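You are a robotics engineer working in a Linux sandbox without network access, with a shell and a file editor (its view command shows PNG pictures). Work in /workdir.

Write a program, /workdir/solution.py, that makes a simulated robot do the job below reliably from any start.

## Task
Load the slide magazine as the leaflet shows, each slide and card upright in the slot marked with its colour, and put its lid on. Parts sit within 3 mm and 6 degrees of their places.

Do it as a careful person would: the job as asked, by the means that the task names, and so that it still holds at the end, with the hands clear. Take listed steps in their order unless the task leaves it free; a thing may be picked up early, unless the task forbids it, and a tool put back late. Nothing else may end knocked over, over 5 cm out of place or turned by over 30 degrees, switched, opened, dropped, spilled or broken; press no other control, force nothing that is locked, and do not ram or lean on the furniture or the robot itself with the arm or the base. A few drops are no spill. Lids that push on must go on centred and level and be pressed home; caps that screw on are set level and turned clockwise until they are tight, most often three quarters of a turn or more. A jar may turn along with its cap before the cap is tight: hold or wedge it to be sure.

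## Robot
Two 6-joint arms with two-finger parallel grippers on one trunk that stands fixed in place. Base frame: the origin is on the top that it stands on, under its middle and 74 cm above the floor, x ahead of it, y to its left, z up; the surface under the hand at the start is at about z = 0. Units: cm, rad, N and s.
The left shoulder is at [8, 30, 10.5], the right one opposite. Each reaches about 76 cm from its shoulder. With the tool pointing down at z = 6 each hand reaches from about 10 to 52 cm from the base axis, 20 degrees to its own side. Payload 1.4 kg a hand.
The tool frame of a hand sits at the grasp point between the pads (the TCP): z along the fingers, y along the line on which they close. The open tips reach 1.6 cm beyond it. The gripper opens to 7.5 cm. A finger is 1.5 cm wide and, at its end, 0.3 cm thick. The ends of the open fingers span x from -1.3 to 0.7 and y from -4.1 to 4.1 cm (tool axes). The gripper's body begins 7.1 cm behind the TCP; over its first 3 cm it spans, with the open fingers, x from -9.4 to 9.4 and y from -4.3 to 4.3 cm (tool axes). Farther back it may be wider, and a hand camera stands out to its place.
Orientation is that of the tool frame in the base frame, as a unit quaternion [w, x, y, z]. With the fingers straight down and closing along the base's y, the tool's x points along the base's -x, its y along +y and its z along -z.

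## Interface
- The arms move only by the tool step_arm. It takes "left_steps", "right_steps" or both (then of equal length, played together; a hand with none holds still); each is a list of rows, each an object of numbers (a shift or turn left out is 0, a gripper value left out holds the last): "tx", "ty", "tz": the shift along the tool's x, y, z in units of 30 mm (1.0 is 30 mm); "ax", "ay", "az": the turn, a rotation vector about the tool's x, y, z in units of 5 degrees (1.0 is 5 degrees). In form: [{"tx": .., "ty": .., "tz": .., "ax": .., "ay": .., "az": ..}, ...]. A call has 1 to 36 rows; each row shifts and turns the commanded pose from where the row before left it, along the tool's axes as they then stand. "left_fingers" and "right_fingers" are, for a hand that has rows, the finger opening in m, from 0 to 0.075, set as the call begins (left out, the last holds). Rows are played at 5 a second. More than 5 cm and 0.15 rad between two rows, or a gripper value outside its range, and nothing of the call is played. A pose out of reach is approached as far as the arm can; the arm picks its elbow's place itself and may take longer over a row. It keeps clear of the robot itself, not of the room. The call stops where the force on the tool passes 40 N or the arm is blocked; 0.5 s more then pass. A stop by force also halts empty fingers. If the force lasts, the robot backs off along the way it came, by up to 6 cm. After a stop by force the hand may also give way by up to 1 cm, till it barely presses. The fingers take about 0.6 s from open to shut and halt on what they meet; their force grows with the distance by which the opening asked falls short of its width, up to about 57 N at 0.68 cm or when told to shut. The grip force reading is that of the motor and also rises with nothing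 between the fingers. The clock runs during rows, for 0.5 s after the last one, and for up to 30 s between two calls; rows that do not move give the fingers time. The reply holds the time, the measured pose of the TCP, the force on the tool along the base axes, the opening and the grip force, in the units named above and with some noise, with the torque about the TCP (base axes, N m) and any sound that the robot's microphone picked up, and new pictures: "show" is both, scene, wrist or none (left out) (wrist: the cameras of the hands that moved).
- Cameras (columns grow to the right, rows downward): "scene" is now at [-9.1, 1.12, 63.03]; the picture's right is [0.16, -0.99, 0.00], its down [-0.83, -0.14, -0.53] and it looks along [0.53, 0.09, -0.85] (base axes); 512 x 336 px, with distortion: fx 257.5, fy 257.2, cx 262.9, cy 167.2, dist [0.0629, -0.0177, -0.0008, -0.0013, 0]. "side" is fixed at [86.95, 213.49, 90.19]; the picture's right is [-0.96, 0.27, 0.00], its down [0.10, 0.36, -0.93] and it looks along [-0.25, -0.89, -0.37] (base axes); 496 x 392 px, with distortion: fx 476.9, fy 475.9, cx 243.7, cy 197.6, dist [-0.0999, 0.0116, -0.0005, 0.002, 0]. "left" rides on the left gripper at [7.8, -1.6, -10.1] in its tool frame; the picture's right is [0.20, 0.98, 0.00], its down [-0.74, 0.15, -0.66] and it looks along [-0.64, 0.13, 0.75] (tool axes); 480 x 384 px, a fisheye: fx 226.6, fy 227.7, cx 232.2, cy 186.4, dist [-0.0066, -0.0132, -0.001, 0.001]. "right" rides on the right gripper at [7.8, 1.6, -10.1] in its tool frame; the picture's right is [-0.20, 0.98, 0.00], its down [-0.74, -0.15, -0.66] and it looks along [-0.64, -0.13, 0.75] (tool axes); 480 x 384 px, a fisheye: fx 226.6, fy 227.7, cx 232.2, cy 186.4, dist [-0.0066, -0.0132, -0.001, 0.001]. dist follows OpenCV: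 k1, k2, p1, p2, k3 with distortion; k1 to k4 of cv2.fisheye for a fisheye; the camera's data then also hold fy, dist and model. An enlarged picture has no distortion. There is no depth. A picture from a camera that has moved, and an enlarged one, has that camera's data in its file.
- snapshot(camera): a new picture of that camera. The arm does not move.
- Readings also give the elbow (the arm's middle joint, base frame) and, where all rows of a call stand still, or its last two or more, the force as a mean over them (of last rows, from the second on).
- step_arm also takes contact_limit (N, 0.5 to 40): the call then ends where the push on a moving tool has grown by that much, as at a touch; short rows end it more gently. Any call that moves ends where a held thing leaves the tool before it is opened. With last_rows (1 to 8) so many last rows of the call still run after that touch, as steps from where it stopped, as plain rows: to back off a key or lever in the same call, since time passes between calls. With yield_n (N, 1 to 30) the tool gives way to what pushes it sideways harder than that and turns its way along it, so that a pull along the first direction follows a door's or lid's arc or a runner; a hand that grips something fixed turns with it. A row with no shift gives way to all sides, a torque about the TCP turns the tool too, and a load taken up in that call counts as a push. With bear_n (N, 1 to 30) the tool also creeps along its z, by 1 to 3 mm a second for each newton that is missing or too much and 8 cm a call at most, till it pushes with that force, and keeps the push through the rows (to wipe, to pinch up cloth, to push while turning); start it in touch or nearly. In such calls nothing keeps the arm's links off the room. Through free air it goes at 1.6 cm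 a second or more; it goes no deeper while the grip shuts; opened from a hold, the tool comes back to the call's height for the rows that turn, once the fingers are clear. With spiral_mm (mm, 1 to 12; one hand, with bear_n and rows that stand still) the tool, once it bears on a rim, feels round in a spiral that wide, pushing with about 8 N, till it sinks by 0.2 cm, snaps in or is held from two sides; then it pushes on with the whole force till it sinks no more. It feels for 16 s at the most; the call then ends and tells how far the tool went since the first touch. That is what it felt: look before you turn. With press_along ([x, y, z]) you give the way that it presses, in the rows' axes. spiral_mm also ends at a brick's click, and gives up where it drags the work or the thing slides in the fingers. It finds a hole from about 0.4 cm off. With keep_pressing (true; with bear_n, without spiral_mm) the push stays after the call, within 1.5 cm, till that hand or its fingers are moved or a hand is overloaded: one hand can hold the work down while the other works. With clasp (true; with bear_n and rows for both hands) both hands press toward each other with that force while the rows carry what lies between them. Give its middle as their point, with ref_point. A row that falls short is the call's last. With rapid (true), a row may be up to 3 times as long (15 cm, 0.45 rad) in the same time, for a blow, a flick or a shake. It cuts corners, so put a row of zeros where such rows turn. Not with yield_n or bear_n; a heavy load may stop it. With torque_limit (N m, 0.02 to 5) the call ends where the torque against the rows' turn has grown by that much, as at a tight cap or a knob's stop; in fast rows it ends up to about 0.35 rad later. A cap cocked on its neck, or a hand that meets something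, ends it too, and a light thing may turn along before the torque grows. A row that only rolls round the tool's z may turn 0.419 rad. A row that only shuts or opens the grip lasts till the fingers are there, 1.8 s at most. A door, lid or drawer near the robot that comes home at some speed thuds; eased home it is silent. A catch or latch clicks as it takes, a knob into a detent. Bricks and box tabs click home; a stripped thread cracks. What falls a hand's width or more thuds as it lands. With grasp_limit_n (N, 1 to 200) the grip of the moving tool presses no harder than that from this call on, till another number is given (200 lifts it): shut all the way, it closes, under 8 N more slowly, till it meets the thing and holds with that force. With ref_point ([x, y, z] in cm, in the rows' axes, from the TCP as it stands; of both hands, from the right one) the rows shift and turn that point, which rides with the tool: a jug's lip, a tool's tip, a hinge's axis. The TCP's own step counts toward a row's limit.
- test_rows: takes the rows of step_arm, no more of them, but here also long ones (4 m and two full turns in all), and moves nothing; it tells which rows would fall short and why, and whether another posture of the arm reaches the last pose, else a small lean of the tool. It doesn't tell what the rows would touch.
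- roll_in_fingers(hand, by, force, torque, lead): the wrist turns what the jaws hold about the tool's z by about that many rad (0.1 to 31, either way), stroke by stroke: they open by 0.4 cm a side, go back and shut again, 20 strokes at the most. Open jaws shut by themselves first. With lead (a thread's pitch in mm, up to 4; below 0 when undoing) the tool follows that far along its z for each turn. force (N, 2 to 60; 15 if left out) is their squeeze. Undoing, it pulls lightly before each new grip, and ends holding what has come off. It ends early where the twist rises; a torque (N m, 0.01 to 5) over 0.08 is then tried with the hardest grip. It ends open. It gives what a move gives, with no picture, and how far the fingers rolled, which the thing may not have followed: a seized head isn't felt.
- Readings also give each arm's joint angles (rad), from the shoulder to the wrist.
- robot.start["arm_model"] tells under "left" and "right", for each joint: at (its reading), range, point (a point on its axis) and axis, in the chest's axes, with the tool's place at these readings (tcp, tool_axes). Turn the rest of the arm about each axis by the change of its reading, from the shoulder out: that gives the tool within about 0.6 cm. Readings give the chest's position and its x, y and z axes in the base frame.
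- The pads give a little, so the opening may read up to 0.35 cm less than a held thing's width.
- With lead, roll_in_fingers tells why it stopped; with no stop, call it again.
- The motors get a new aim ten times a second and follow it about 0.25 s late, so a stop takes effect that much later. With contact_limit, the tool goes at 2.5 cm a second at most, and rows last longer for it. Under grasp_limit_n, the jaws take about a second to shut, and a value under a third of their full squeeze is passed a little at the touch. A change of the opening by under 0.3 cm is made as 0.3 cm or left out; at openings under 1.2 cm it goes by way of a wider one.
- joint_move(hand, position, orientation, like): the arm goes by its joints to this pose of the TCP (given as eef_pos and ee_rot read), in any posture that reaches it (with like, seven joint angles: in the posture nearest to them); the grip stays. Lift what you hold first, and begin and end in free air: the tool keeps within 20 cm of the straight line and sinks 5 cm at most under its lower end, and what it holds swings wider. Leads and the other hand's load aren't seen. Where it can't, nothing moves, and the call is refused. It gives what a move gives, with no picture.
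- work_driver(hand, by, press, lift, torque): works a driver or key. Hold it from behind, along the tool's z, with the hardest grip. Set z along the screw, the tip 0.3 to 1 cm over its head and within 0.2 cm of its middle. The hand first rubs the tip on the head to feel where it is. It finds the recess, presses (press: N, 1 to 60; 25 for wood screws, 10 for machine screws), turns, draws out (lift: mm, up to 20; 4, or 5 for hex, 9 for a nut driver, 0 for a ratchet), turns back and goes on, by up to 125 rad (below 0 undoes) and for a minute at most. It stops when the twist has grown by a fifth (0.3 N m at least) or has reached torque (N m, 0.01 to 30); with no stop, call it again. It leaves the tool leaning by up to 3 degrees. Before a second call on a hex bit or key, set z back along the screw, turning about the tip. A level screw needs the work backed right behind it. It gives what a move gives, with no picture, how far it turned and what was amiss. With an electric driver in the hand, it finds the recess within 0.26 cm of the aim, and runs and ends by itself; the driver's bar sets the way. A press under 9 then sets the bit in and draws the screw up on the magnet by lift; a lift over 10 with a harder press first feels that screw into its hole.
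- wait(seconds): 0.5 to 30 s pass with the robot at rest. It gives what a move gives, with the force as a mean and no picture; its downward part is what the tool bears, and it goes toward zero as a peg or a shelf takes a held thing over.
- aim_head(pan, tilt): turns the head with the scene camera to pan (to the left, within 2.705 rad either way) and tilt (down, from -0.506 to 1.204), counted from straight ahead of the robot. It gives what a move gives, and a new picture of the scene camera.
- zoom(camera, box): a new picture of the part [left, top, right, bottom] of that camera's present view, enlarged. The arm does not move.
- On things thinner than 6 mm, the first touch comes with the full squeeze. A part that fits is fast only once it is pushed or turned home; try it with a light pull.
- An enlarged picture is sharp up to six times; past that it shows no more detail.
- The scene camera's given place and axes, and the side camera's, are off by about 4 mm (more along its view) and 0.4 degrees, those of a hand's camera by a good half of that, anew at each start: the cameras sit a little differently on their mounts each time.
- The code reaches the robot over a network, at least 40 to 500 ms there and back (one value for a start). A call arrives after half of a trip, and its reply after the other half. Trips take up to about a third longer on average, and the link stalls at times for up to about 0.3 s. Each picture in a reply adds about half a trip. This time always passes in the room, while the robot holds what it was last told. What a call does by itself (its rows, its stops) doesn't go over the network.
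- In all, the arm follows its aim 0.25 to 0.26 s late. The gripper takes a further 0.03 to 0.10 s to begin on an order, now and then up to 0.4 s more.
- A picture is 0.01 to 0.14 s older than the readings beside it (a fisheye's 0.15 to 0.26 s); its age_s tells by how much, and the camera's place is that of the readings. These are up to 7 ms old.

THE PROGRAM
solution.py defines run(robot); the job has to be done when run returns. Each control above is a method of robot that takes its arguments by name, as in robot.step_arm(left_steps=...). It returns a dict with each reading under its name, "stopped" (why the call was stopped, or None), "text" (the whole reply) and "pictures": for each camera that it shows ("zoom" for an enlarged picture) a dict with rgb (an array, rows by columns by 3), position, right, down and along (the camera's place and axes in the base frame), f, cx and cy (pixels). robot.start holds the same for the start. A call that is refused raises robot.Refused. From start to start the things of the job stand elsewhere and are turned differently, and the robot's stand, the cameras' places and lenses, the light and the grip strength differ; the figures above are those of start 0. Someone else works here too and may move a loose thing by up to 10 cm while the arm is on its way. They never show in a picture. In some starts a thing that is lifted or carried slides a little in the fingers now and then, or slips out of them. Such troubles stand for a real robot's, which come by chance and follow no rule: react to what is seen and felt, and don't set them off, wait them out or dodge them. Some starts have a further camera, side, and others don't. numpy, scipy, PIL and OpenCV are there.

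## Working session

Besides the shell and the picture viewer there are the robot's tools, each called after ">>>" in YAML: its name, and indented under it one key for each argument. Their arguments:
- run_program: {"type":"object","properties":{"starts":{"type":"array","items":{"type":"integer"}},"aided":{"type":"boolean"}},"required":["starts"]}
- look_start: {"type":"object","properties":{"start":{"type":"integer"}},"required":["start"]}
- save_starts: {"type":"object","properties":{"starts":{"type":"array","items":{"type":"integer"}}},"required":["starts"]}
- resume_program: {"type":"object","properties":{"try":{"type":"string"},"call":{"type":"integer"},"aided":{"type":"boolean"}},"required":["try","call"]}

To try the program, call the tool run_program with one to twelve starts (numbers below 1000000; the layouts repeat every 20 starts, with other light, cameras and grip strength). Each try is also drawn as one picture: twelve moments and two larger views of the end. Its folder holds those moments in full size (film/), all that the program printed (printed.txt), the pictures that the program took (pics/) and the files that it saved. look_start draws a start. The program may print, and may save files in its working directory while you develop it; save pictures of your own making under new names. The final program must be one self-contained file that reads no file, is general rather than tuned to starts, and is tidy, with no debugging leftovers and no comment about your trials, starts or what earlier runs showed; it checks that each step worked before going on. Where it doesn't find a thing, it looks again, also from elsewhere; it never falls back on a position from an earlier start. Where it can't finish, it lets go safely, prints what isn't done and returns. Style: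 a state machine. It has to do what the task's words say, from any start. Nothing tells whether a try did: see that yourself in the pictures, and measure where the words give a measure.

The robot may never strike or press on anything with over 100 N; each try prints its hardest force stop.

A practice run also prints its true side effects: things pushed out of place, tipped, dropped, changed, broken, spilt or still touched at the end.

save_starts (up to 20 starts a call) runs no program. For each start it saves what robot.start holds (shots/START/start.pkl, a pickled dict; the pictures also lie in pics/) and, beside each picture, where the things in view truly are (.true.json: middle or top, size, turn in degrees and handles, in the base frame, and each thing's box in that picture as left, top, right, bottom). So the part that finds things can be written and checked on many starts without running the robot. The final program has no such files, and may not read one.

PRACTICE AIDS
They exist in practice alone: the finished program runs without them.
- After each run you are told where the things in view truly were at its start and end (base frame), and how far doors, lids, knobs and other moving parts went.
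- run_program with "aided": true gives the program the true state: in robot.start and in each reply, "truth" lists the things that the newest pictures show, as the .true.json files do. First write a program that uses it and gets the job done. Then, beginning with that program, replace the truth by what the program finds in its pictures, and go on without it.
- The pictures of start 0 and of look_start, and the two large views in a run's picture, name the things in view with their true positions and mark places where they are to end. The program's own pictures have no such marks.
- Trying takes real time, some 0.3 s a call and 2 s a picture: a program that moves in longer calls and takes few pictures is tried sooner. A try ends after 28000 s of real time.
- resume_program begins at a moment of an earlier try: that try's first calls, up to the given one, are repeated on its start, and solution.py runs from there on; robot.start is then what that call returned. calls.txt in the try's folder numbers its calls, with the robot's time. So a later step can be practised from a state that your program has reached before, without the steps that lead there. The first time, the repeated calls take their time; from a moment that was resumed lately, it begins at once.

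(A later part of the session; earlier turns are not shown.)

```bash
cd /workdir/dev; ls; wc -l p*.py; cat x6.py; cat b.sh
```

```text
al.py
b.sh
c1.py
c2.py
c3.py
c4.py
c5.py
cal.pkl
cal2.pkl
calib.py
col.py
col2.py
col3.py
col4.py
col5.py
col6.py
col7.py
col8.py
cp.py
dbg1.py
devlog.py
e1.py
e10.py
e11.py
e12.py
e2.py
e3.py
e4.py
e5.py
e6.py
e7.py
e8.py
e9.py
ed.py
f1.py
faces.py
feas.py
fuzz.py
fv.py
held.py
k1.py
k2.py
k3.py
k4.py
k5.py
k6.py
kin0.py
lab.py
lib.py
m1.py
m2.py
m3.py
m4.py
mT.pkl
magT.pkl
mall.sh
mock.py
mock0.py
mont.py
mv.py
neg.py
old_p3.txt
old_p4.txt
old_p9.txt
out.pkl
p0_head.py
p1_geom.py
p2_kin.py
p3_fit.py
p4_kit.py
p4b_fallen.py
p5_belief.py
p6_arm.py
p7_cell.py
p8_plan.py
p9_job.py
pl.py
pv.py
reach.py
reach2.py
rf.py
rf2.py
same.py
sc.py
sh.py
sharp.py
shots.pkl
slips.py
sm.py
stats.py
sv.py
t.py
t1.py
t2.py
t3.py
truth.py
util.py
wides.py
x1.py
x2.py
x3.py
x4.py
x5.py
x6.py
   11 p0_head.py
  193 p1_geom.py
  106 p2_kin.py
  274 p3_fit.py
  175 p4_kit.py
  111 p4b_fallen.py
   80 p5_belief.py
  288 p6_arm.py
  207 p7_cell.py
  223 p8_plan.py
  312 p9_job.py
   24 pl.py
    7 pv.py
 2011 total
# practice: every chosen part is let go once on its way
_dropped=set();_R=np.random.default_rng(_SEED) if '_SEED' in globals() else np.random.default_rng(1);_D['save']=True
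_WHICH=globals().get('_WHICH',range(15))
def _tr(p):
    key={'card':'index card','lid':'magazine lid'}.get(p.name,p.name+' slide');t=_D['truth'] or []
    t=t['things'] if isinstance(t,dict) else t
    c=[x for x in t if x['name']==key];c.sort(key=lambda x:np.linalg.norm(np.array(x['centre'])-p.T[:3,3]))
    return (c[0]['centre'],c[0]['yaw'],c[0]['tilt']) if c else None
def _car(j):
    plan,arm,part=j.plan,j.plan.arm,j.plan.part;k=j.parts.index(part)
    if k in _dropped or k not in _WHICH: return
    _dropped.add(k);j.troubles=0;j.vain_searches=0
    over=plan.placing(0,part.descent[0][1] if plan.base else 0)
    path=j.route(arm,arm.solve(arm.raised(over,part.clear,part.rise(over@part.local)))[0],None)
    share=np.random.default_rng(k+int(abs(j.magazine.T[0,3])*100)).uniform(0,1)**1.5
    aims=arm.rows(path,3.0);m=int(share*(len(aims)-3))
    if m: arm.play(aims[:m])
    arm.play(aims[m:m+2]+aims[m+1:m+2],**{arm.hand+'_fingers':min(7.5,plan.grip.width+1.5)/100});arm.grip(0)
    _log('DROP',part.name,round(share,2),np.round(part.T[:3,3],1))
    raise Trouble('practice drop')
def _cho(j):
    part=next((p for p in j.parts if p.status!='done'),None)
    if j.plan and j.plan.part.status=='done' and j.plan.part in j.things: _log('RESULT',j.plan.part.name,'OK',j.troubles,_tr(j.plan.part))
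    if part and not any(a.held for a in j.arms) and (j.troubles>4 or j.vain_searches>1):
        _log('RESULT',part.name,'FAILED',_tr(part));part.status='done';j.things.remove(part);j.troubles=j.vain_searches=0
        j.park(*j.arms)
_sl=Cell.seek_lost
def _sl2(self,part):
    r=_sl(self,part);_log('FOUND',part.name,r,np.round(apply(part.T,[0,0,3.6*(part.name=='lid')]),1),'up',np.round(part.T[:3,2],2),'n',np.round(part.T[:3,1],2),part.holder and part.holder.name,'truth',_tr(part));return r
Cell.seek_lost=_sl2
_cf=Scanner.confirm
def _cf2(s,shape,T):
    r=_cf(s,shape,T);_log('    lead',_vec(T),f'like {s.likeness(T[None])[0]:.2f} -> {s.likeness(r[1][None])[0]:.2f} sure {r[0]:.2f}',_vec(r[1]));return r
Scanner.confirm=_cf2
_sc=Cell.scanner
def _sc2(self,viewer,part,points):
    s=_sc(self,viewer,part,points);_os.makedirs('scans',exist_ok=True)
    np.savez(f"scans/{_D['n']:04d}",name=part.name,eye=s.eye,lost=part.lost,points=points,truth=(_tr(part) or [[0,0,0]])[0],hide=np.array([np.r_[b.T.ravel(),b.half] for b in s.hiding]),
        ground=np.array([np.r_[b.T.ravel(),b.half] for t in self.things if t is not part for b in t.boxes()]))
    return s
Cell.scanner=_sc2
_HOOKS.update(carry=_car,choose=_cho)
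#!/bin/bash
cd /workdir/dev; cat p[0-9]*.py devlog.py "$@" > ../solution.py
```

```bash
cd /workdir/dev; cat p9_job.py
```

```text
# ---------------------------------------------------------------- the job

ASKEW = spread_of([0.15, 0.2, 0.6], [0, 5, 0])
LEANING = carried(spread_of([0.1, 0.15, 0.02], [5, 0.2, 2]), shift(0, 0, SLIDE[2]))
MOST_TROUBLES = 20


class Job(Cell):
    """Each state does one step, checks it, and returns the next state."""

    def __init__(self, robot):
        super().__init__(robot)
        self.magazine, self.lid, self.racks, self.parts, self.plan = None, None, [], [], None
        self.troubles, self.vain_searches = 0, 0

    def run(self):
        state = self.start
        while state:
            try:
                state = state()
            except (Trouble, self.robot.Refused) as trouble:
                print("Trouble:", trouble)
                self.troubles += 1
                for arm in self.arms:
                    arm.in_step &= isinstance(trouble, Trouble)
                state = self.recover if self.troubles < MOST_TROUBLES + 3 else self.report

    # ---- looks

    def see_magazine(self, arm):
        self.belief.loosen(self.magazine, JOSTLED)
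        picture = arm.picture(apply(self.magazine.T, grid([-5.2, 5.2], [-7, 7], [DECK])))
        if not self.see(arm, picture, self.magazine, 0.42, STANDING):
            raise Trouble("the magazine isn't where it was")

    def see_held(self):
        plan, arm, part = self.plan, self.plan.arm, self.plan.part
        if not plan.holds():
            raise Trouble(f"the {part.title} has left the fingers")
        picture = arm.picture(part.surroundings(0.9))
        return self.see(arm, picture, part, 0.45, plan.grip.spread([0.35, 0, 0.35], [0, 5, 0]))

    def see_part(self, margin):
        """Looks at the part to be taken, and at what it stands in; tells how far from its known place it was."""
        arm, part = self.plan.arm, self.plan.part
        base, before = part.holder or part, inv(arm.T) @ part.T
        self.belief.loosen(base, base.own(JOSTLED))
        picture = arm.picture(part.surroundings(margin))
        there = self.see(arm, picture, base, 0.35, base.own(STANDING))
        if part.holder:
            there = self.see(arm, picture, part, 0.45 if there else 0.6)
        if not there:
            raise Trouble(f"the {part.title} isn't where it was")
        return apart(before, inv(arm.T) @ part.T)[0]

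    def find(self, kind, name, shape, **options):
        self.things.append(kind(self.belief, name, shape, self.seek(name, shape, self.things, **options), STANDING))
        return self.things[-1]

    # ---- states

    def start(self):
        for arm in self.arms:
            arm.find_fingers()
        return self.survey

    def survey(self):
        """Finds the things on the table."""
        self.things, full = [], loaded(rack_shape(), [("slide", seat) for seat in SEATS])
        self.park(*self.arms)
        self.head.aim(0, 1.0)
        self.overview = self.head.wide
        self.leaflet = self.find(Thing, "leaflet", leaflet_shape(), margin=0)
        self.magazine = self.find(Thing, "magazine", magazine_shape())
        self.racks = [self.find(Thing, "rack", full) for _ in range(2)]
        self.lid = self.find(Lid, "lid", lid_shape(), yaw=25)
        self.things.remove(self.leaflet)
        return self.identify

    def identify(self):
        """Tells the slides apart by their colours, from one place after another while two might be mixed up."""
        misfits = {(rack, k): [] for rack in self.racks for k in range(len(SEATS))}
        for viewer in self.lookouts():
            for rack in [rack for rack in self.racks if viewer.faces(rack.T)]:
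                picture = viewer.picture(apply(rack.T, 1.15 * rack.shape.corners()))
                if self.see(viewer, picture, rack, 0.4):
                    hiding = self.hiding(viewer, [])
                    for k, seat in enumerate(SEATS):
                        misfits[rack, k] += colour_misfits(picture, inv(viewer.eye) @ rack.T @ seat, hiding)
            order, lead = sort_by_colour(misfits.values())
            if lead > 0.15:
                break
        if lead < 0.03:
            raise Trouble("the slides can't be told apart")
        places = [(SEATS[k], IN_GROOVE, rack) for rack, k in misfits]
        slides = [Slide(self.belief, k, *places[i]) for k, i in enumerate(order)]
        self.things, self.parts = self.things + slides, slides + [self.lid]
        for rack in self.racks:
            rack.shape = rack_shape()
        return self.choose

    def choose(self):
        """Plans for the next part in the leaflet's order."""
        part = next((part for part in self.parts if part.status != "done"), None)
        held = any(arm.held for arm in self.arms)
        if not held and (not part or self.troubles >= MOST_TROUBLES):
            return self.finish
        if part.status == "placed":
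            return self.inspect
        self.plan = best_plan(self, part, self.plan if held else None, self.troubles < MOST_TROUBLES)
        self.park(self.other(self.plan.arm))
        return self.carry if held else self.approach if self.plan.arm.tuned else self.tune

    def tune(self):
        """Learns the errors of an arm's readings from views of the magazine."""
        plan = self.plan.then or self.plan
        arm = plan.arm
        for height, aside in ((7.5, -3), (6, 2)):
            self.travel(arm, arm.solve(arm.raised(plan.placing(0, aside), 4, height))[0], plan.grip.opening)
            self.see_magazine(arm)
        self.plan.arm.tuned = True
        return self.choose

    def approach(self):
        plan, arm = self.plan, self.plan.arm
        self.travel(arm, arm.solve(plan.taking(3.3))[0], plan.grip.opening)
        if self.see_part(4.0) > 1.5:
            return self.choose
        arm.go(plan.taking(1.6), plan.taking())
        if self.see_part(1.8) > 1.0:
            raise Trouble(f"the {plan.part.title} has moved")
        return self.grasp

    def grasp(self):
        plan, arm, part, grip = self.plan, self.plan.arm, self.plan.part, self.plan.grip
        arm.settle(plan.taking(), (0, 0, TIP), 0.15, 3)
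        if part.lying:
            arm.dip((0, 0, TIP), 0.3 + arm.T[2, 3] - plan.taking()[2, 3])
        arm.grip(0, 6, grasp_limit_n=grip.force)
        if not plan.holds():
            raise Trouble(f"the fingers missed the {part.title}")
        off = untwist(inv(arm.T @ PADS) @ plan.taking() @ PADS) * [1, 0, 1, 0, 1, 0]
        part.origin = part.local, IN_GROOVE if part.holder else part.own(STANDING), part.holder
        part.put(PADS @ twist(off) @ inv(grip.T @ PADS), grip.spread([0.1, 0.01, 0.08], [0.3, 0.8, 0.3]), arm)
        arm.held = part
        arm.go(shift(0, 0, 2) @ arm.T, arm.raised(arm.T, 2.5, part.rise(part.T)), speed=1.5)
        self.see_held()
        return self.carry

    def carry(self):
        plan, arm, part = self.plan, self.plan.arm, self.plan.part
        over = plan.placing(0, part.descent[0][1] if plan.base else 0)
        self.travel(arm, arm.solve(arm.raised(over, part.clear, part.rise(over @ part.local)))[0])
        self.see_held()
        if not plan.base:
            return self.set_down
        before = inv(arm.T) @ self.magazine.T
        self.see_magazine(arm)
        return self.choose if apart(before, inv(arm.T) @ self.magazine.T)[0] > 1.5 else self.align

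    def align(self):
        plan, arm, part = self.plan, self.plan.arm, self.plan.part
        arm.go(*[plan.placing(*place) for place in part.descent], plan.hover())
        if plan.offset()[2] > part.mouth + 2:
            raise Trouble(f"the {part.title} has landed on the slides")
        self.see_held()
        self.see_magazine(arm)
        arm.settle(plan.hover(), plan.foot(), 0.1)
        return self.insert

    def insert(self):
        """Lowers the part into the mouth of its seat; where it catches, lifts it for a fresh look."""
        plan, arm, part = self.plan, self.plan.arm, self.plan.part
        plan.lower(part.free)
        self.see_held()
        self.see_magazine(arm)
        _, aside, height = plan.offset()
        if height < part.free + 0.45 and abs(aside) < 0.35:
            return self.press if part is self.lid else self.release
        plan.tries += 1
        if plan.tries == 4:
            raise Trouble(f"the {part.title} doesn't go in")
        arm.go(shift(0, 0, part.clear - height) @ arm.T)
        return self.align

    def press(self):
        for force in (4, 10, 18, 25, 10, 0):
            self.plan.arm.push(force)
        return self.release

    def release(self):
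        plan, arm = self.plan, self.plan.arm
        plan.leave()
        arm.let_go(plan.grip.width + 0.6)
        arm.go(shift(0, 0, 2.8) @ arm.T, speed=1.5)
        return self.inspect

    def inspect(self):
        """Checks, from where the camera sees it aslant, that the part stands in its seat."""
        plan, arm, part = self.plan, self.plan.arm, self.plan.part
        above = plan.placing(2.8 + part.free)
        side = np.sign((inv(part.T) @ above @ arm.lens)[1, 3]) * part.T[:3, 1]
        views = [shift(*aside * side) @ above for aside in (3, -6, 6, 0)]
        for view in [view for view in views if self.free(arm, view)] or [arm.T]:
            self.travel(arm, arm.solve(view)[0], plan.grip.width + 0.6)
            self.see_magazine(arm)
            if self.see(arm, arm.picture(part.surroundings(0.9)), part, 0.5, ASKEW):
                along, aside, height = (inv(plan.seat) @ part.local)[:3, 3]
                if max(abs(along), abs(aside), height) < 0.35:
                    part.status = "done"
                    return self.choose
                if max(abs(along), abs(aside)) < 0.5 and plan.taps < 2:
                    return self.tap
                part.status = "waiting"
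                raise Trouble(f"the {part.title} stands beside its seat")
        part.status, part.lost = "waiting", part.T[:3, 3]
        raise Trouble(f"the {part.title} isn't in its seat")

    def tap(self):
        """Pushes a part that stands too high down with the shut fingertips."""
        plan, arm, part = self.plan, self.plan.arm, self.plan.part
        plan.taps += 1
        top = apply(part.T, part.shape.corners()[:, 2].max() * UP)
        R = plan.placing()[:3, :3]
        over = pose(R, top + 1.2 * UP - TIP * R[:, 2])
        arm.go(shift(0, 0, 1) @ over, over, opening=0)
        arm.dip((0, 0, TIP), 1.2 + (inv(plan.seat) @ part.local)[2, 3])
        arm.push(part.seating_force)
        arm.go(shift(0, 0, 2.5) @ arm.T)
        plan.leave()
        return self.inspect

    def set_down(self):
        """Puts the part on the table."""
        plan, arm, part = self.plan, self.plan.arm, self.plan.part
        arm.go(plan.placing(3), plan.placing(1.2))
        plan.lower(-0.4)
        self.see_held()
        on_edge = plan.grip.width < 1
        part.put(levelled(part.T @ inv(part.stance)) @ part.stance, part.own(JOSTLED) + LEANING * on_edge)
        arm.let_go(plan.grip.width + 0.6)
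        if plan.then and on_edge:
            self.plan = plan.then
            return self.tilt
        arm.go(shift(0, 0, 3) @ arm.T)
        return self.choose

    def tilt(self):
        """Tilts the hand to its next grip, while the slide stands between the fingers."""
        arm, part = self.plan.arm, self.plan.part
        arm.go(self.plan.taking())
        self.see(arm, arm.picture(part.surroundings(1.8)), part, 0.5)
        return self.grasp

    def recover(self):
        """Lifts the hand off the work and clears the view."""
        if not self.plan:
            return self.survey if self.troubles < 3 else self.report
        plan, arm, part = self.plan, self.plan.arm, self.plan.part
        arm.sync()
        if arm.held and not plan.holds():
            arm.held = None
            if plan.base and np.linalg.norm(plan.offset()[:2]) < 2:
                plan.leave()
            else:
                part.lost = part.T[:3, 3]
                part.put(*part.origin)
        if part.status == "waiting" and not arm.held:
            part.failed.append(plan)
            self.belief.loosen(part, 4 * IN_GROOVE)
            if part.lost is None and (not part.holder or len(part.failed) > 1):
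                part.lost = part.T[:3, 3]
        if not arm.held and arm.opening < plan.grip.width + 0.4:
            arm.let_go(plan.grip.width + 0.6)
        rise = part.rise(part.T) if arm.held else CRUISE + TIP - arm.T[2, 3]
        if rise > 0:
            arm.go(arm.raised(arm.T, 1, rise + 0.6))
        self.park(*self.arms)
        return self.search

    def search(self):
        """Checks the things that stand on the table, and finds those again that have been moved."""
        part = self.plan.part
        standing = [thing for thing in self.things if not thing.holder and thing is not part]
        for thing in standing:
            shape = self.outline(thing)[0]
            if not self.see(self.head, self.head.picture(apply(thing.T, 1.2 * shape.corners())), thing, 0.4, STANDING):
                others = [other for other in standing if other is not thing]
                thing.put(self.seek(thing.name, shape, others, yaw=15), STANDING)
        return self.choose if part.lost is None else self.retrieve

    def retrieve(self):
        """Finds a part that has fallen, or that isn't where it was."""
        part = self.plan.part
        if not self.seek_lost(part):
            print(f"The {part.title} isn't in sight.")
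            self.vain_searches += 1
        part.lost, part.lying = None, part is not self.lid and part.T[2, 2] < 0.9
        return self.choose if self.vain_searches < 3 else self.finish

    def finish(self):
        self.park(*self.arms)
        return self.report

    def report(self):
        missing = [part.title for part in self.parts if part.status != "done"] if self.parts else ["all the parts"]
        print("Not in place: " + ", ".join(missing) if missing else "The magazine is loaded and its lid is on.")


def run(robot):
    Job(robot).run()
```

```bash
cd /workdir/dev; cat p4b_fallen.py p7_cell.py
```

```text
# ---------------------------------------------------------------- looking for a part that has fallen

FIVE = np.linspace(-1, 1, 5)


class Face:
    """The spots by which a part is known at any turn: a rim of its colour, a patch in that, and a ring round it.

    Where the patch is a picture, sky tells which of its spots are the bluer ones. The part rests on points of its body.
    """

    def __init__(self, colour, normal, rim, patch, ring, body, sky=0):
        self.colour, self.normal, self.points = colour, np.array(normal), np.vstack([rim, patch, ring])
        self.cuts, self.body, self.sky = np.cumsum([len(rim), len(patch)]), body, sky


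def border(xs, ys, zs):
    """The points of a flat grid that lie on its border."""
    points = grid(xs, ys, zs)
    return points[((points == points.min(0)) | (points == points.max(0))).sum(1) > 1]


def slide_face(name):
    ring, body = border(2.9 * FIVE, [0], 2.9 * FIVE), grid(np.linspace(-2.5, 2.5, 8), [-0.15], np.linspace(-2.5, 2.5, 8))
    if name == "card":
        rim = np.vstack([grid(2.2 * FIVE, [0], [-2.2, -1.2, 0, 2.1]), grid([-0.9, 0, 0.9], [0], [3.05])])
        return Face(PALETTE[name], (0, 1, 0), rim, grid(1.8 * FIVE, [0], [0.6, 1.05, 1.5]), ring[ring[:, 2] < 2], body)
    rim = np.vstack([border(2.15 * FIVE, [0], 2.15 * FIVE), grid(1.5 * FIVE, [0], [-1.55, 1.55])])
    patch = grid(1.45 * FIVE, [0], [-1, 0, 1])
    return Face(PALETTE[name], (0, 1, 0), rim, patch, ring, body, patch[:, 2])


def lid_face():
    rim = np.vstack([border(2.8 * FIVE, 5.8 * FIVE, [5.6]), grid([-1, 0, 1], [-4.3, 4.3], [5.6])])
    body = np.vstack([border(3.3 * FIVE, np.linspace(-6.35, 6.35, 11), [z]) for z in (0, 2.8, 5.6)])
    return Face(TINT, UP, rim, grid([-0.3, 0.3], 2.1 * FIVE, [7.18]), border(3.9 * FIVE, 7 * FIVE, [5.6]), body)


class Ground:
    """The heights of the table and of the boxes on it, round a place."""

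    def __init__(self, place, boxes):
        self.origin, steps = shift(*place[:2]), np.arange(-160, 161) / 4
        above, rays = inv(self.origin @ shift(z=1000)), grid(steps, steps, [-1000])
        depths = [box.at(above).grown(0.03).depth(rays) for box in boxes]
        self.heights = 1000 * (1 - np.min(depths, axis=0, initial=1)).reshape(len(steps), -1)

    def rest(self, points, stance, draws):
        """The poses in which these points rest on it, for rows of x, y, yaw and two tilts from a stance."""
        T = np.tile(np.eye(4), (len(draws), 1, 1))
        T[:, :3, :3], T[:, :2, 3] = turn(np.pad(draws[:, 3:], ((0, 0), (0, 1)))) @ about(2, draws[:, 2]), draws[:, :2]
        x, y, z = np.moveaxis(T[:, :3, :3] @ apply(stance, points).T + T[:, :3, 3:], 1, 0)
        i, j = np.clip(4 * np.array([x, y]) + 160.5, 0, 320).astype(int)
        T[:, 2, 3] = (self.heights[i, j] - z).max(1)
        return self.origin @ T @ stance


class Scanner:
    """Looks for a face in a picture that was taken from the pose eye; boxes in the camera's frame may hide it."""

    def __init__(self, picture, eye, face, hiding):
        self.picture, self.eye, self.face, self.hiding = picture, eye, face, hiding
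        rays = picture.rays(grid(np.arange(0, picture.width, 3), np.arange(0, picture.height, 3)))
        rays /= np.linalg.norm(rays, axis=1, keepdims=True)
        self.ranges = np.min([box.depth(rays) for box in hiding], axis=0).reshape((picture.width + 2) // 3, -1)
        self.shades = hue_space(np.minimum(np.exp(SHADES) * picture.cast() * face.colour, 1))

    def likeness(self, poses):
        """For each pose, how much the picture looks like the face there, up to 1."""
        face, T = self.face, inv(self.eye) @ poses
        X = face.points @ np.swapaxes(T[:, :3, :3], 1, 2) + T[:, None, :3, 3]
        uv = self.picture.pixels(X)
        i, j = np.moveaxis(np.clip(uv / 3 + 0.5, 0, np.subtract(self.ranges.shape, 1)).astype(int), -1, 0)
        shown = self.picture.inside(uv) & (np.linalg.norm(X, axis=-1) < self.ranges[i, j] + 0.7)
        got = hue_space(self.picture.sample(uv, 1.0))
        middle = np.median(got[:, :face.cuts[0]], axis=1, keepdims=True)
        misfit = (np.linalg.norm(middle - self.shades, axis=-1) + 0.15 * np.abs(SHADES[:, 0] + 0.1)).min(1)
        unlike = ((got - middle) ** 2).sum(-1) / (0.1 * np.linalg.norm(middle, axis=-1) + 0.05) ** 2
        fitting = np.where(np.arange(len(face.points)) < face.cuts[0], 1, unlike ** 2) / (1 + unlike ** 2)
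        rim, patch, ring = (spots.mean(1) for spots in np.split(np.where(shown, fitting, 0.3), face.cuts, axis=1))
        upright = 0.85 - 0.15 * np.tanh((got[:, slice(*face.cuts), 2] * face.sky).sum(1))
        facing = np.abs((T[:, :3, :3] @ face.normal * T[:, :3, 3]).sum(1)) / np.linalg.norm(T[:, :3, 3], axis=1)
        return rim ** 2 * patch * (0.5 + 0.5 * ring) * upright * np.minimum(1, 4 * facing) / (1 + (misfit / 0.25) ** 2)

    def search(self, ground, stance, radius, keep=12, tries=60000):
        """The likeliest few poses on the ground, within a radius, each with its likeness."""
        random = np.random.default_rng(0)

        def judge(draws):
            return np.concatenate([self.likeness(ground.rest(self.face.body, stance, rows))
                                   - 0.1 * (rows[:, 3:] ** 2).sum(1) for rows in np.array_split(draws, 1 + len(draws) // 5000)])

        draws = random.normal(size=(tries, 5)) * [radius / 2, radius / 2, 9, 0.3, 0.3]
        draws[::2, 3:] = 0
        scores, found = judge(draws), []
        for _ in range(keep):
            best = draws[scores.argmax()]
            scores[np.linalg.norm((draws - best)[:, :2], axis=1) < 0.1 * radius] = -1
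            for size in (1, 1, 0.7, 0.5, 0.35, 0.25):
                near = best + size * random.normal(size=(300, 5)) * [0.5, 0.5, 0.2, 0.2, 0.2]
                near[:4] = best + np.outer(range(4), [0, 0, np.pi / 2, 0, 0])
                values = judge(near)
                best = near[values.argmax()]
            found.append((values.max(), ground.rest(self.face.body, stance, best[None])[0]))
        return found

    def confirm(self, shape, T):
        """How surely the shape is at about the pose T, by its edges and its face, and where just it is."""
        match = Fitter(self.picture, shape, inv(self.eye) @ T, self.hiding).find(spread_of(0.3, 4), keep=2, tries=800)
        return match.score * self.likeness((self.eye @ match.T)[None])[0], self.eye @ match.T

# ---------------------------------------------------------------- the work place

STANDING = spread_of([1.2, 1.2, 0.01], [0.03, 0.03, 6])
JOSTLED = spread_of([0.08, 0.08, 0], [0, 0, 0.4])
IN_GROOVE = carried(spread_of([0.16, 0.03, 0.02], [0.7, 0.3, 0.4]), shift(0, 0, 2))
CRUISE = 7.8
PARKED, LOOKOUT = np.array([[0.0, -0.45, 1.35, 0.9, np.pi / 2, 0.0], [0.0, -0.2, 1.6, 1.42, np.pi / 2, 0.0]])
POST = [Box.spanning((-5.2, -5.2, 0), (5.2, 5.2, 5.5)), Box(pose(turn([0, -0.2, 0]), (-6, 0, 32)), (2.6, 2.6, 33))]


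class Cell:
    """The robot and the things round it: looking at them, and moving between them."""

    def __init__(self, robot):
        self.robot, self.belief, self.things, self.leaflet = robot, Belief(), [], None
        self.head, self.overview = Head(robot, self.belief), None
        self.arms = [Arm(robot, hand, self.belief) for hand in ("left", "right")]

    def other(self, arm):
        return self.arms[1 - self.arms.index(arm)]

    def hiding(self, viewer, shown):
        """The boxes, in the camera's frame, that may hide the things to be shown."""
        boxes = [box for thing in self.things if thing not in shown for box in thing.boxes()]
        if viewer is self.head:
            balls = [ball for arm in self.arms for ball in zip(*arm.balls(arm.q))]
            boxes += [Box(shift(*centre), [0.8 * radius] * 3) for centre, radius in balls if radius > 2]
        else:
            boxes += viewer.boxes()
        back = inv(viewer.eye)
        return [box.at(back).grown(-0.02) for box in boxes]

    def outline(self, thing):
        """The shape to look for, and the things in it; a rack counts with its slides."""
        slides = [other for other in self.things if other.holder is thing and thing.name == "rack"]
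        return loaded(thing.shape, [(s.name, s.local) for s in slides]) if slides else thing.shape, [thing] + slides

    def see(self, viewer, picture, thing, least, doubt=None):
        """Learns from a picture where a thing is, which may have moved within doubt; tells whether it was there."""
        sight = viewer.keys + thing.keys, lambda: inv(viewer.eye) @ thing.T
        (T, _, spread), (shape, shown) = self.belief.expect(*sight), self.outline(thing)
        fitter = Fitter(picture, shape, T, self.hiding(viewer, shown))
        match = fitter.find(spread)
        away = untwist(inv(T) @ match.T)
        unlikely = away @ np.linalg.solve(spread, away) > 30
        if doubt is not None:
            moved = fitter.find(spread + doubt)
            away = untwist(inv(T) @ moved.T)
            lead = -0.05 if unlikely else max(0.07, 0.015 * away @ np.linalg.solve(spread + doubt, away))
            if moved.score > max(least, match.score - 0.03) and moved.merit > match.merit + lead:
                if apart(T, moved.T)[0] > 4 * max(1, viewer.doubt):
                    return False
                self.belief.loosen(thing, 2 * doubt)
                match = moved
        if match.score > least:
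            self.belief.learn(*sight, match)
        return match.score > least

    def on_table(self, points):
        """Whether the first view of the table showed its top at these points."""
        uv = self.overview.project(points * [1, 1, 0])
        shades = self.overview.sample(uv) / self.overview.cast() / TOP
        return self.overview.inside(uv).all() and (np.ptp(shades, axis=1) < 0.22 * shades.mean(1)).all()

    def obstacles(self, arm, things):
        boxes = POST + [Box(shift(*other.chain.foot), (4.2, 4.2, 7)) for other in self.arms]
        boxes += [box for thing in things if thing.holder is not arm for box in thing.boxes()]
        if self.leaflet:
            wall = Box.spanning((-90, 33, 0), (90, 60, 120)).at(self.leaflet.T)
            boxes += [box.grown(0.8) for box in self.leaflet.boxes()] + [wall]
        return boxes

    def clearance(self, arm, q, things=(), floor=0.0, opening=None, alone=False):
        """The least gap (cm) round the arm at these joint angles; the upper arm's foot is left out."""
        centres, radii = arm.balls(q, opening)
        own, own_radii = centres[..., :5, :], radii[:5]
        centres, radii = centres[..., 2:, :], radii[2:]
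        gaps = centres[..., 2] - floor
        low, high = centres.reshape(-1, 3).min(0) - 9, centres.reshape(-1, 3).max(0) + 9
        for box in self.obstacles(arm, things):
            corners = box.corners()
            if (corners.max(0) > low).all() and (corners.min(0) < high).all():
                gaps = np.minimum(gaps, box.distance(centres))
        other = self.other(arm)
        for centre, radius in zip(*[part[:18] for part in other.balls(PARKED if alone else other.q)]):
            gaps = np.minimum(gaps, np.linalg.norm(centres - centre, axis=-1) - radius - 3)
        inner = np.linalg.norm(centres[..., 11:, None, :] - own[..., None, :, :], axis=-1) - own_radii - 2.2
        gaps[..., 11:] = np.minimum(gaps[..., 11:], inner.min(-1))
        return (gaps - radii).min(-1)

    def free(self, arm, T):
        q, room = arm.solve(T)
        return room > 0.05 and self.clearance(arm, q, self.things) > 0.3

    def route(self, arm, goal, opening):
        """A short joint path to the goal that keeps, where it can, above all that stands on the table."""
        start, random = arm.q, np.random.default_rng(0)

        def gaps(path):
            return np.array([25 * arm.room(path), self.clearance(arm, path, self.things, opening=opening),
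                             self.clearance(arm, path, floor=CRUISE, opening=opening)])

        def judge(vias):
            way = np.array([start, *vias, goal])
            path = np.vstack([np.linspace(a, b, 2 + int(np.abs(b - a).max() / 0.05))[:-1] for a, b in zip(way, way[1:])]
                             + [goal])
            away = np.abs(path[:, None] - [start, goal]).max(-1)
            wanted = np.minimum(1.2, (ends[:, None] - 0.3 + np.multiply.outer([5, 6, 3], away)).min(-1))
            lack = np.maximum(wanted - gaps(path), 0).max(1)
            return lack @ [5, 5, 1] + 2 * np.linalg.norm(np.diff(way, axis=0), axis=1).sum(), lack, vias, path

        ends = gaps(np.array([start, goal]))
        cost, lack, vias, path = judge(np.linspace(start, goal, 5)[[1, 3]])
        for attempt in range(400):
            if not lack.any():
                break
            upward = np.array([0, -0.5, 0, -0.2, 0, 0]) * (attempt % 2)
            aside = random.normal(size=6) * [0.2, 0.4, 0.5, 0.6, 0.4, 0.2] + upward
            trial = judge(vias + np.outer(random.choice([0, 1, 1], 2), aside) * random.uniform(0.2, 1) ** 2)
            if trial[0] < cost:
                cost, lack, vias, path = trial
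        if lack[:2].max() > 0.6 or ends[:2, 1].min() < -0.5:
            raise Trouble(f"the {arm.hand} arm finds no free way")
        return path

    def travel(self, arm, goal, opening=None):
        if not arm.in_step:
            arm.sync()
        arm.follow(self.route(arm, goal, opening), opening=opening)

    def park(self, *arms):
        for arm in arms:
            if np.abs(PARKED - arm.q).max() > 0.2:
                self.travel(arm, PARKED)

    def lookouts(self):
        """Brings one camera after another to a view of the table."""
        for pan in (0, 0.7, -0.7):
            self.head.aim(pan, 1.0)
            yield self.head
        for arm in self.arms:
            for swing in (-0.9, 0, 0.9):
                if self.clearance(arm, LOOKOUT + swing * SWING, self.things) > 3:
                    self.travel(arm, LOOKOUT + swing * SWING)
                    yield arm
            self.park(arm)

    def vacant(self, viewer, points, things):
        """Whether these points lie outside the things and aren't hidden by an arm."""
        return np.all([seen(apply(inv(viewer.eye), points), self.hiding(viewer, self.things))]
                      + [thing.boxes()[0].distance(points) > 2 for thing in things], axis=0)

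    def seek(self, name, shape, avoid, margin=3.3, yaw=6):
        """Looks for a thing from one place after another, and gives its pose."""
        for viewer in self.lookouts():
            picture, eye, leads = viewer.picture(), viewer.eye, []
            spread = spread_of([1.5, 1.5, viewer.doubt], [viewer.doubt, viewer.doubt, yaw])
            for T in sweep(picture, eye, shape, lambda points: self.vacant(viewer, points, avoid), 6, margin):
                match = Fitter(picture, shape, inv(eye) @ T).find(spread, keep=1, tries=1000)
                leads.append((match.merit, levelled(eye @ match.T)))
            for _, T in sorted(leads, key=lambda lead: -lead[0])[:3]:
                if not viewer.faces(T):
                    continue
                close = viewer.picture(apply(T, shape.corners() * 1.15))
                ways = [Fitter(close, shape, inv(viewer.eye) @ T @ F).find(spread) for F in (np.eye(4), HALF_TURN)]
                best = max(ways, key=lambda m: m.merit)
                if best.score > 0.45 and best.colour > 0.4:
                    T = levelled(viewer.eye @ best.T)
                    self.park(*self.arms)
                    return T
        raise Trouble(f"the {name} isn't in sight")

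    def scanner(self, viewer, part, points):
        picture = viewer.picture(points)
        return Scanner(picture, viewer.eye, part.face, self.hiding(viewer, [part]))

    def leads(self, viewer, part, radius):
        """The likeliest few poses of a lost part, each with the thing that it would stand in."""
        ground = Ground(part.lost, [box for thing in self.things if thing is not part for box in thing.boxes()])
        scanner = self.scanner(viewer, part, apply(ground.origin, grid([-radius, radius], [-radius, radius], [3])))
        leads = [(*lead, None) for stance in part.stances for lead in scanner.search(ground, stance, radius)]
        for holder in self.things:
            if holder.name in part.berths:
                poses = holder.T @ part.berths[holder.name]
                values = scanner.likeness(poses)
                leads.append((values.max(), poses[values.argmax()], holder))
        unlike = []
        for value, T, holder in sorted(leads, key=lambda lead: -lead[0]):
            if value > 0.15 and all(np.hypot(*apart(T, other) * np.array([1, 4])) > 1.5 for other, _ in unlike):
                unlike.append((T, holder))
        return unlike[:4]

    def seek_lost(self, part):
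        """Looks round the place where a part was lost, from one place after another; tells whether it was found."""
        for viewer, radius in zip(self.lookouts(), (10, 16, 26) + (14,) * 7):
            finds = []
            for T, holder in self.leads(viewer, part, radius) if viewer.faces(shift(*part.lost)) else ():
                close = self.scanner(viewer, part, apply(T, part.shape.boxes[0].grown(2.5).corners()))
                sureness, fitted = close.confirm(part.shape, T)
                finds.append((sureness, inv(holder.T) @ T if holder else fitted, holder))
            sureness, T, holder = max(finds, key=lambda find: find[0], default=(0, None, None))
            if sureness > (0.2 if holder else 0.27):
                part.put(T, 4 * IN_GROOVE if holder else spread_of(viewer.doubt, 4), holder)
                self.see(viewer, viewer.picture(part.surroundings(2.5)), part, 0.4)
                return True
        return False
```

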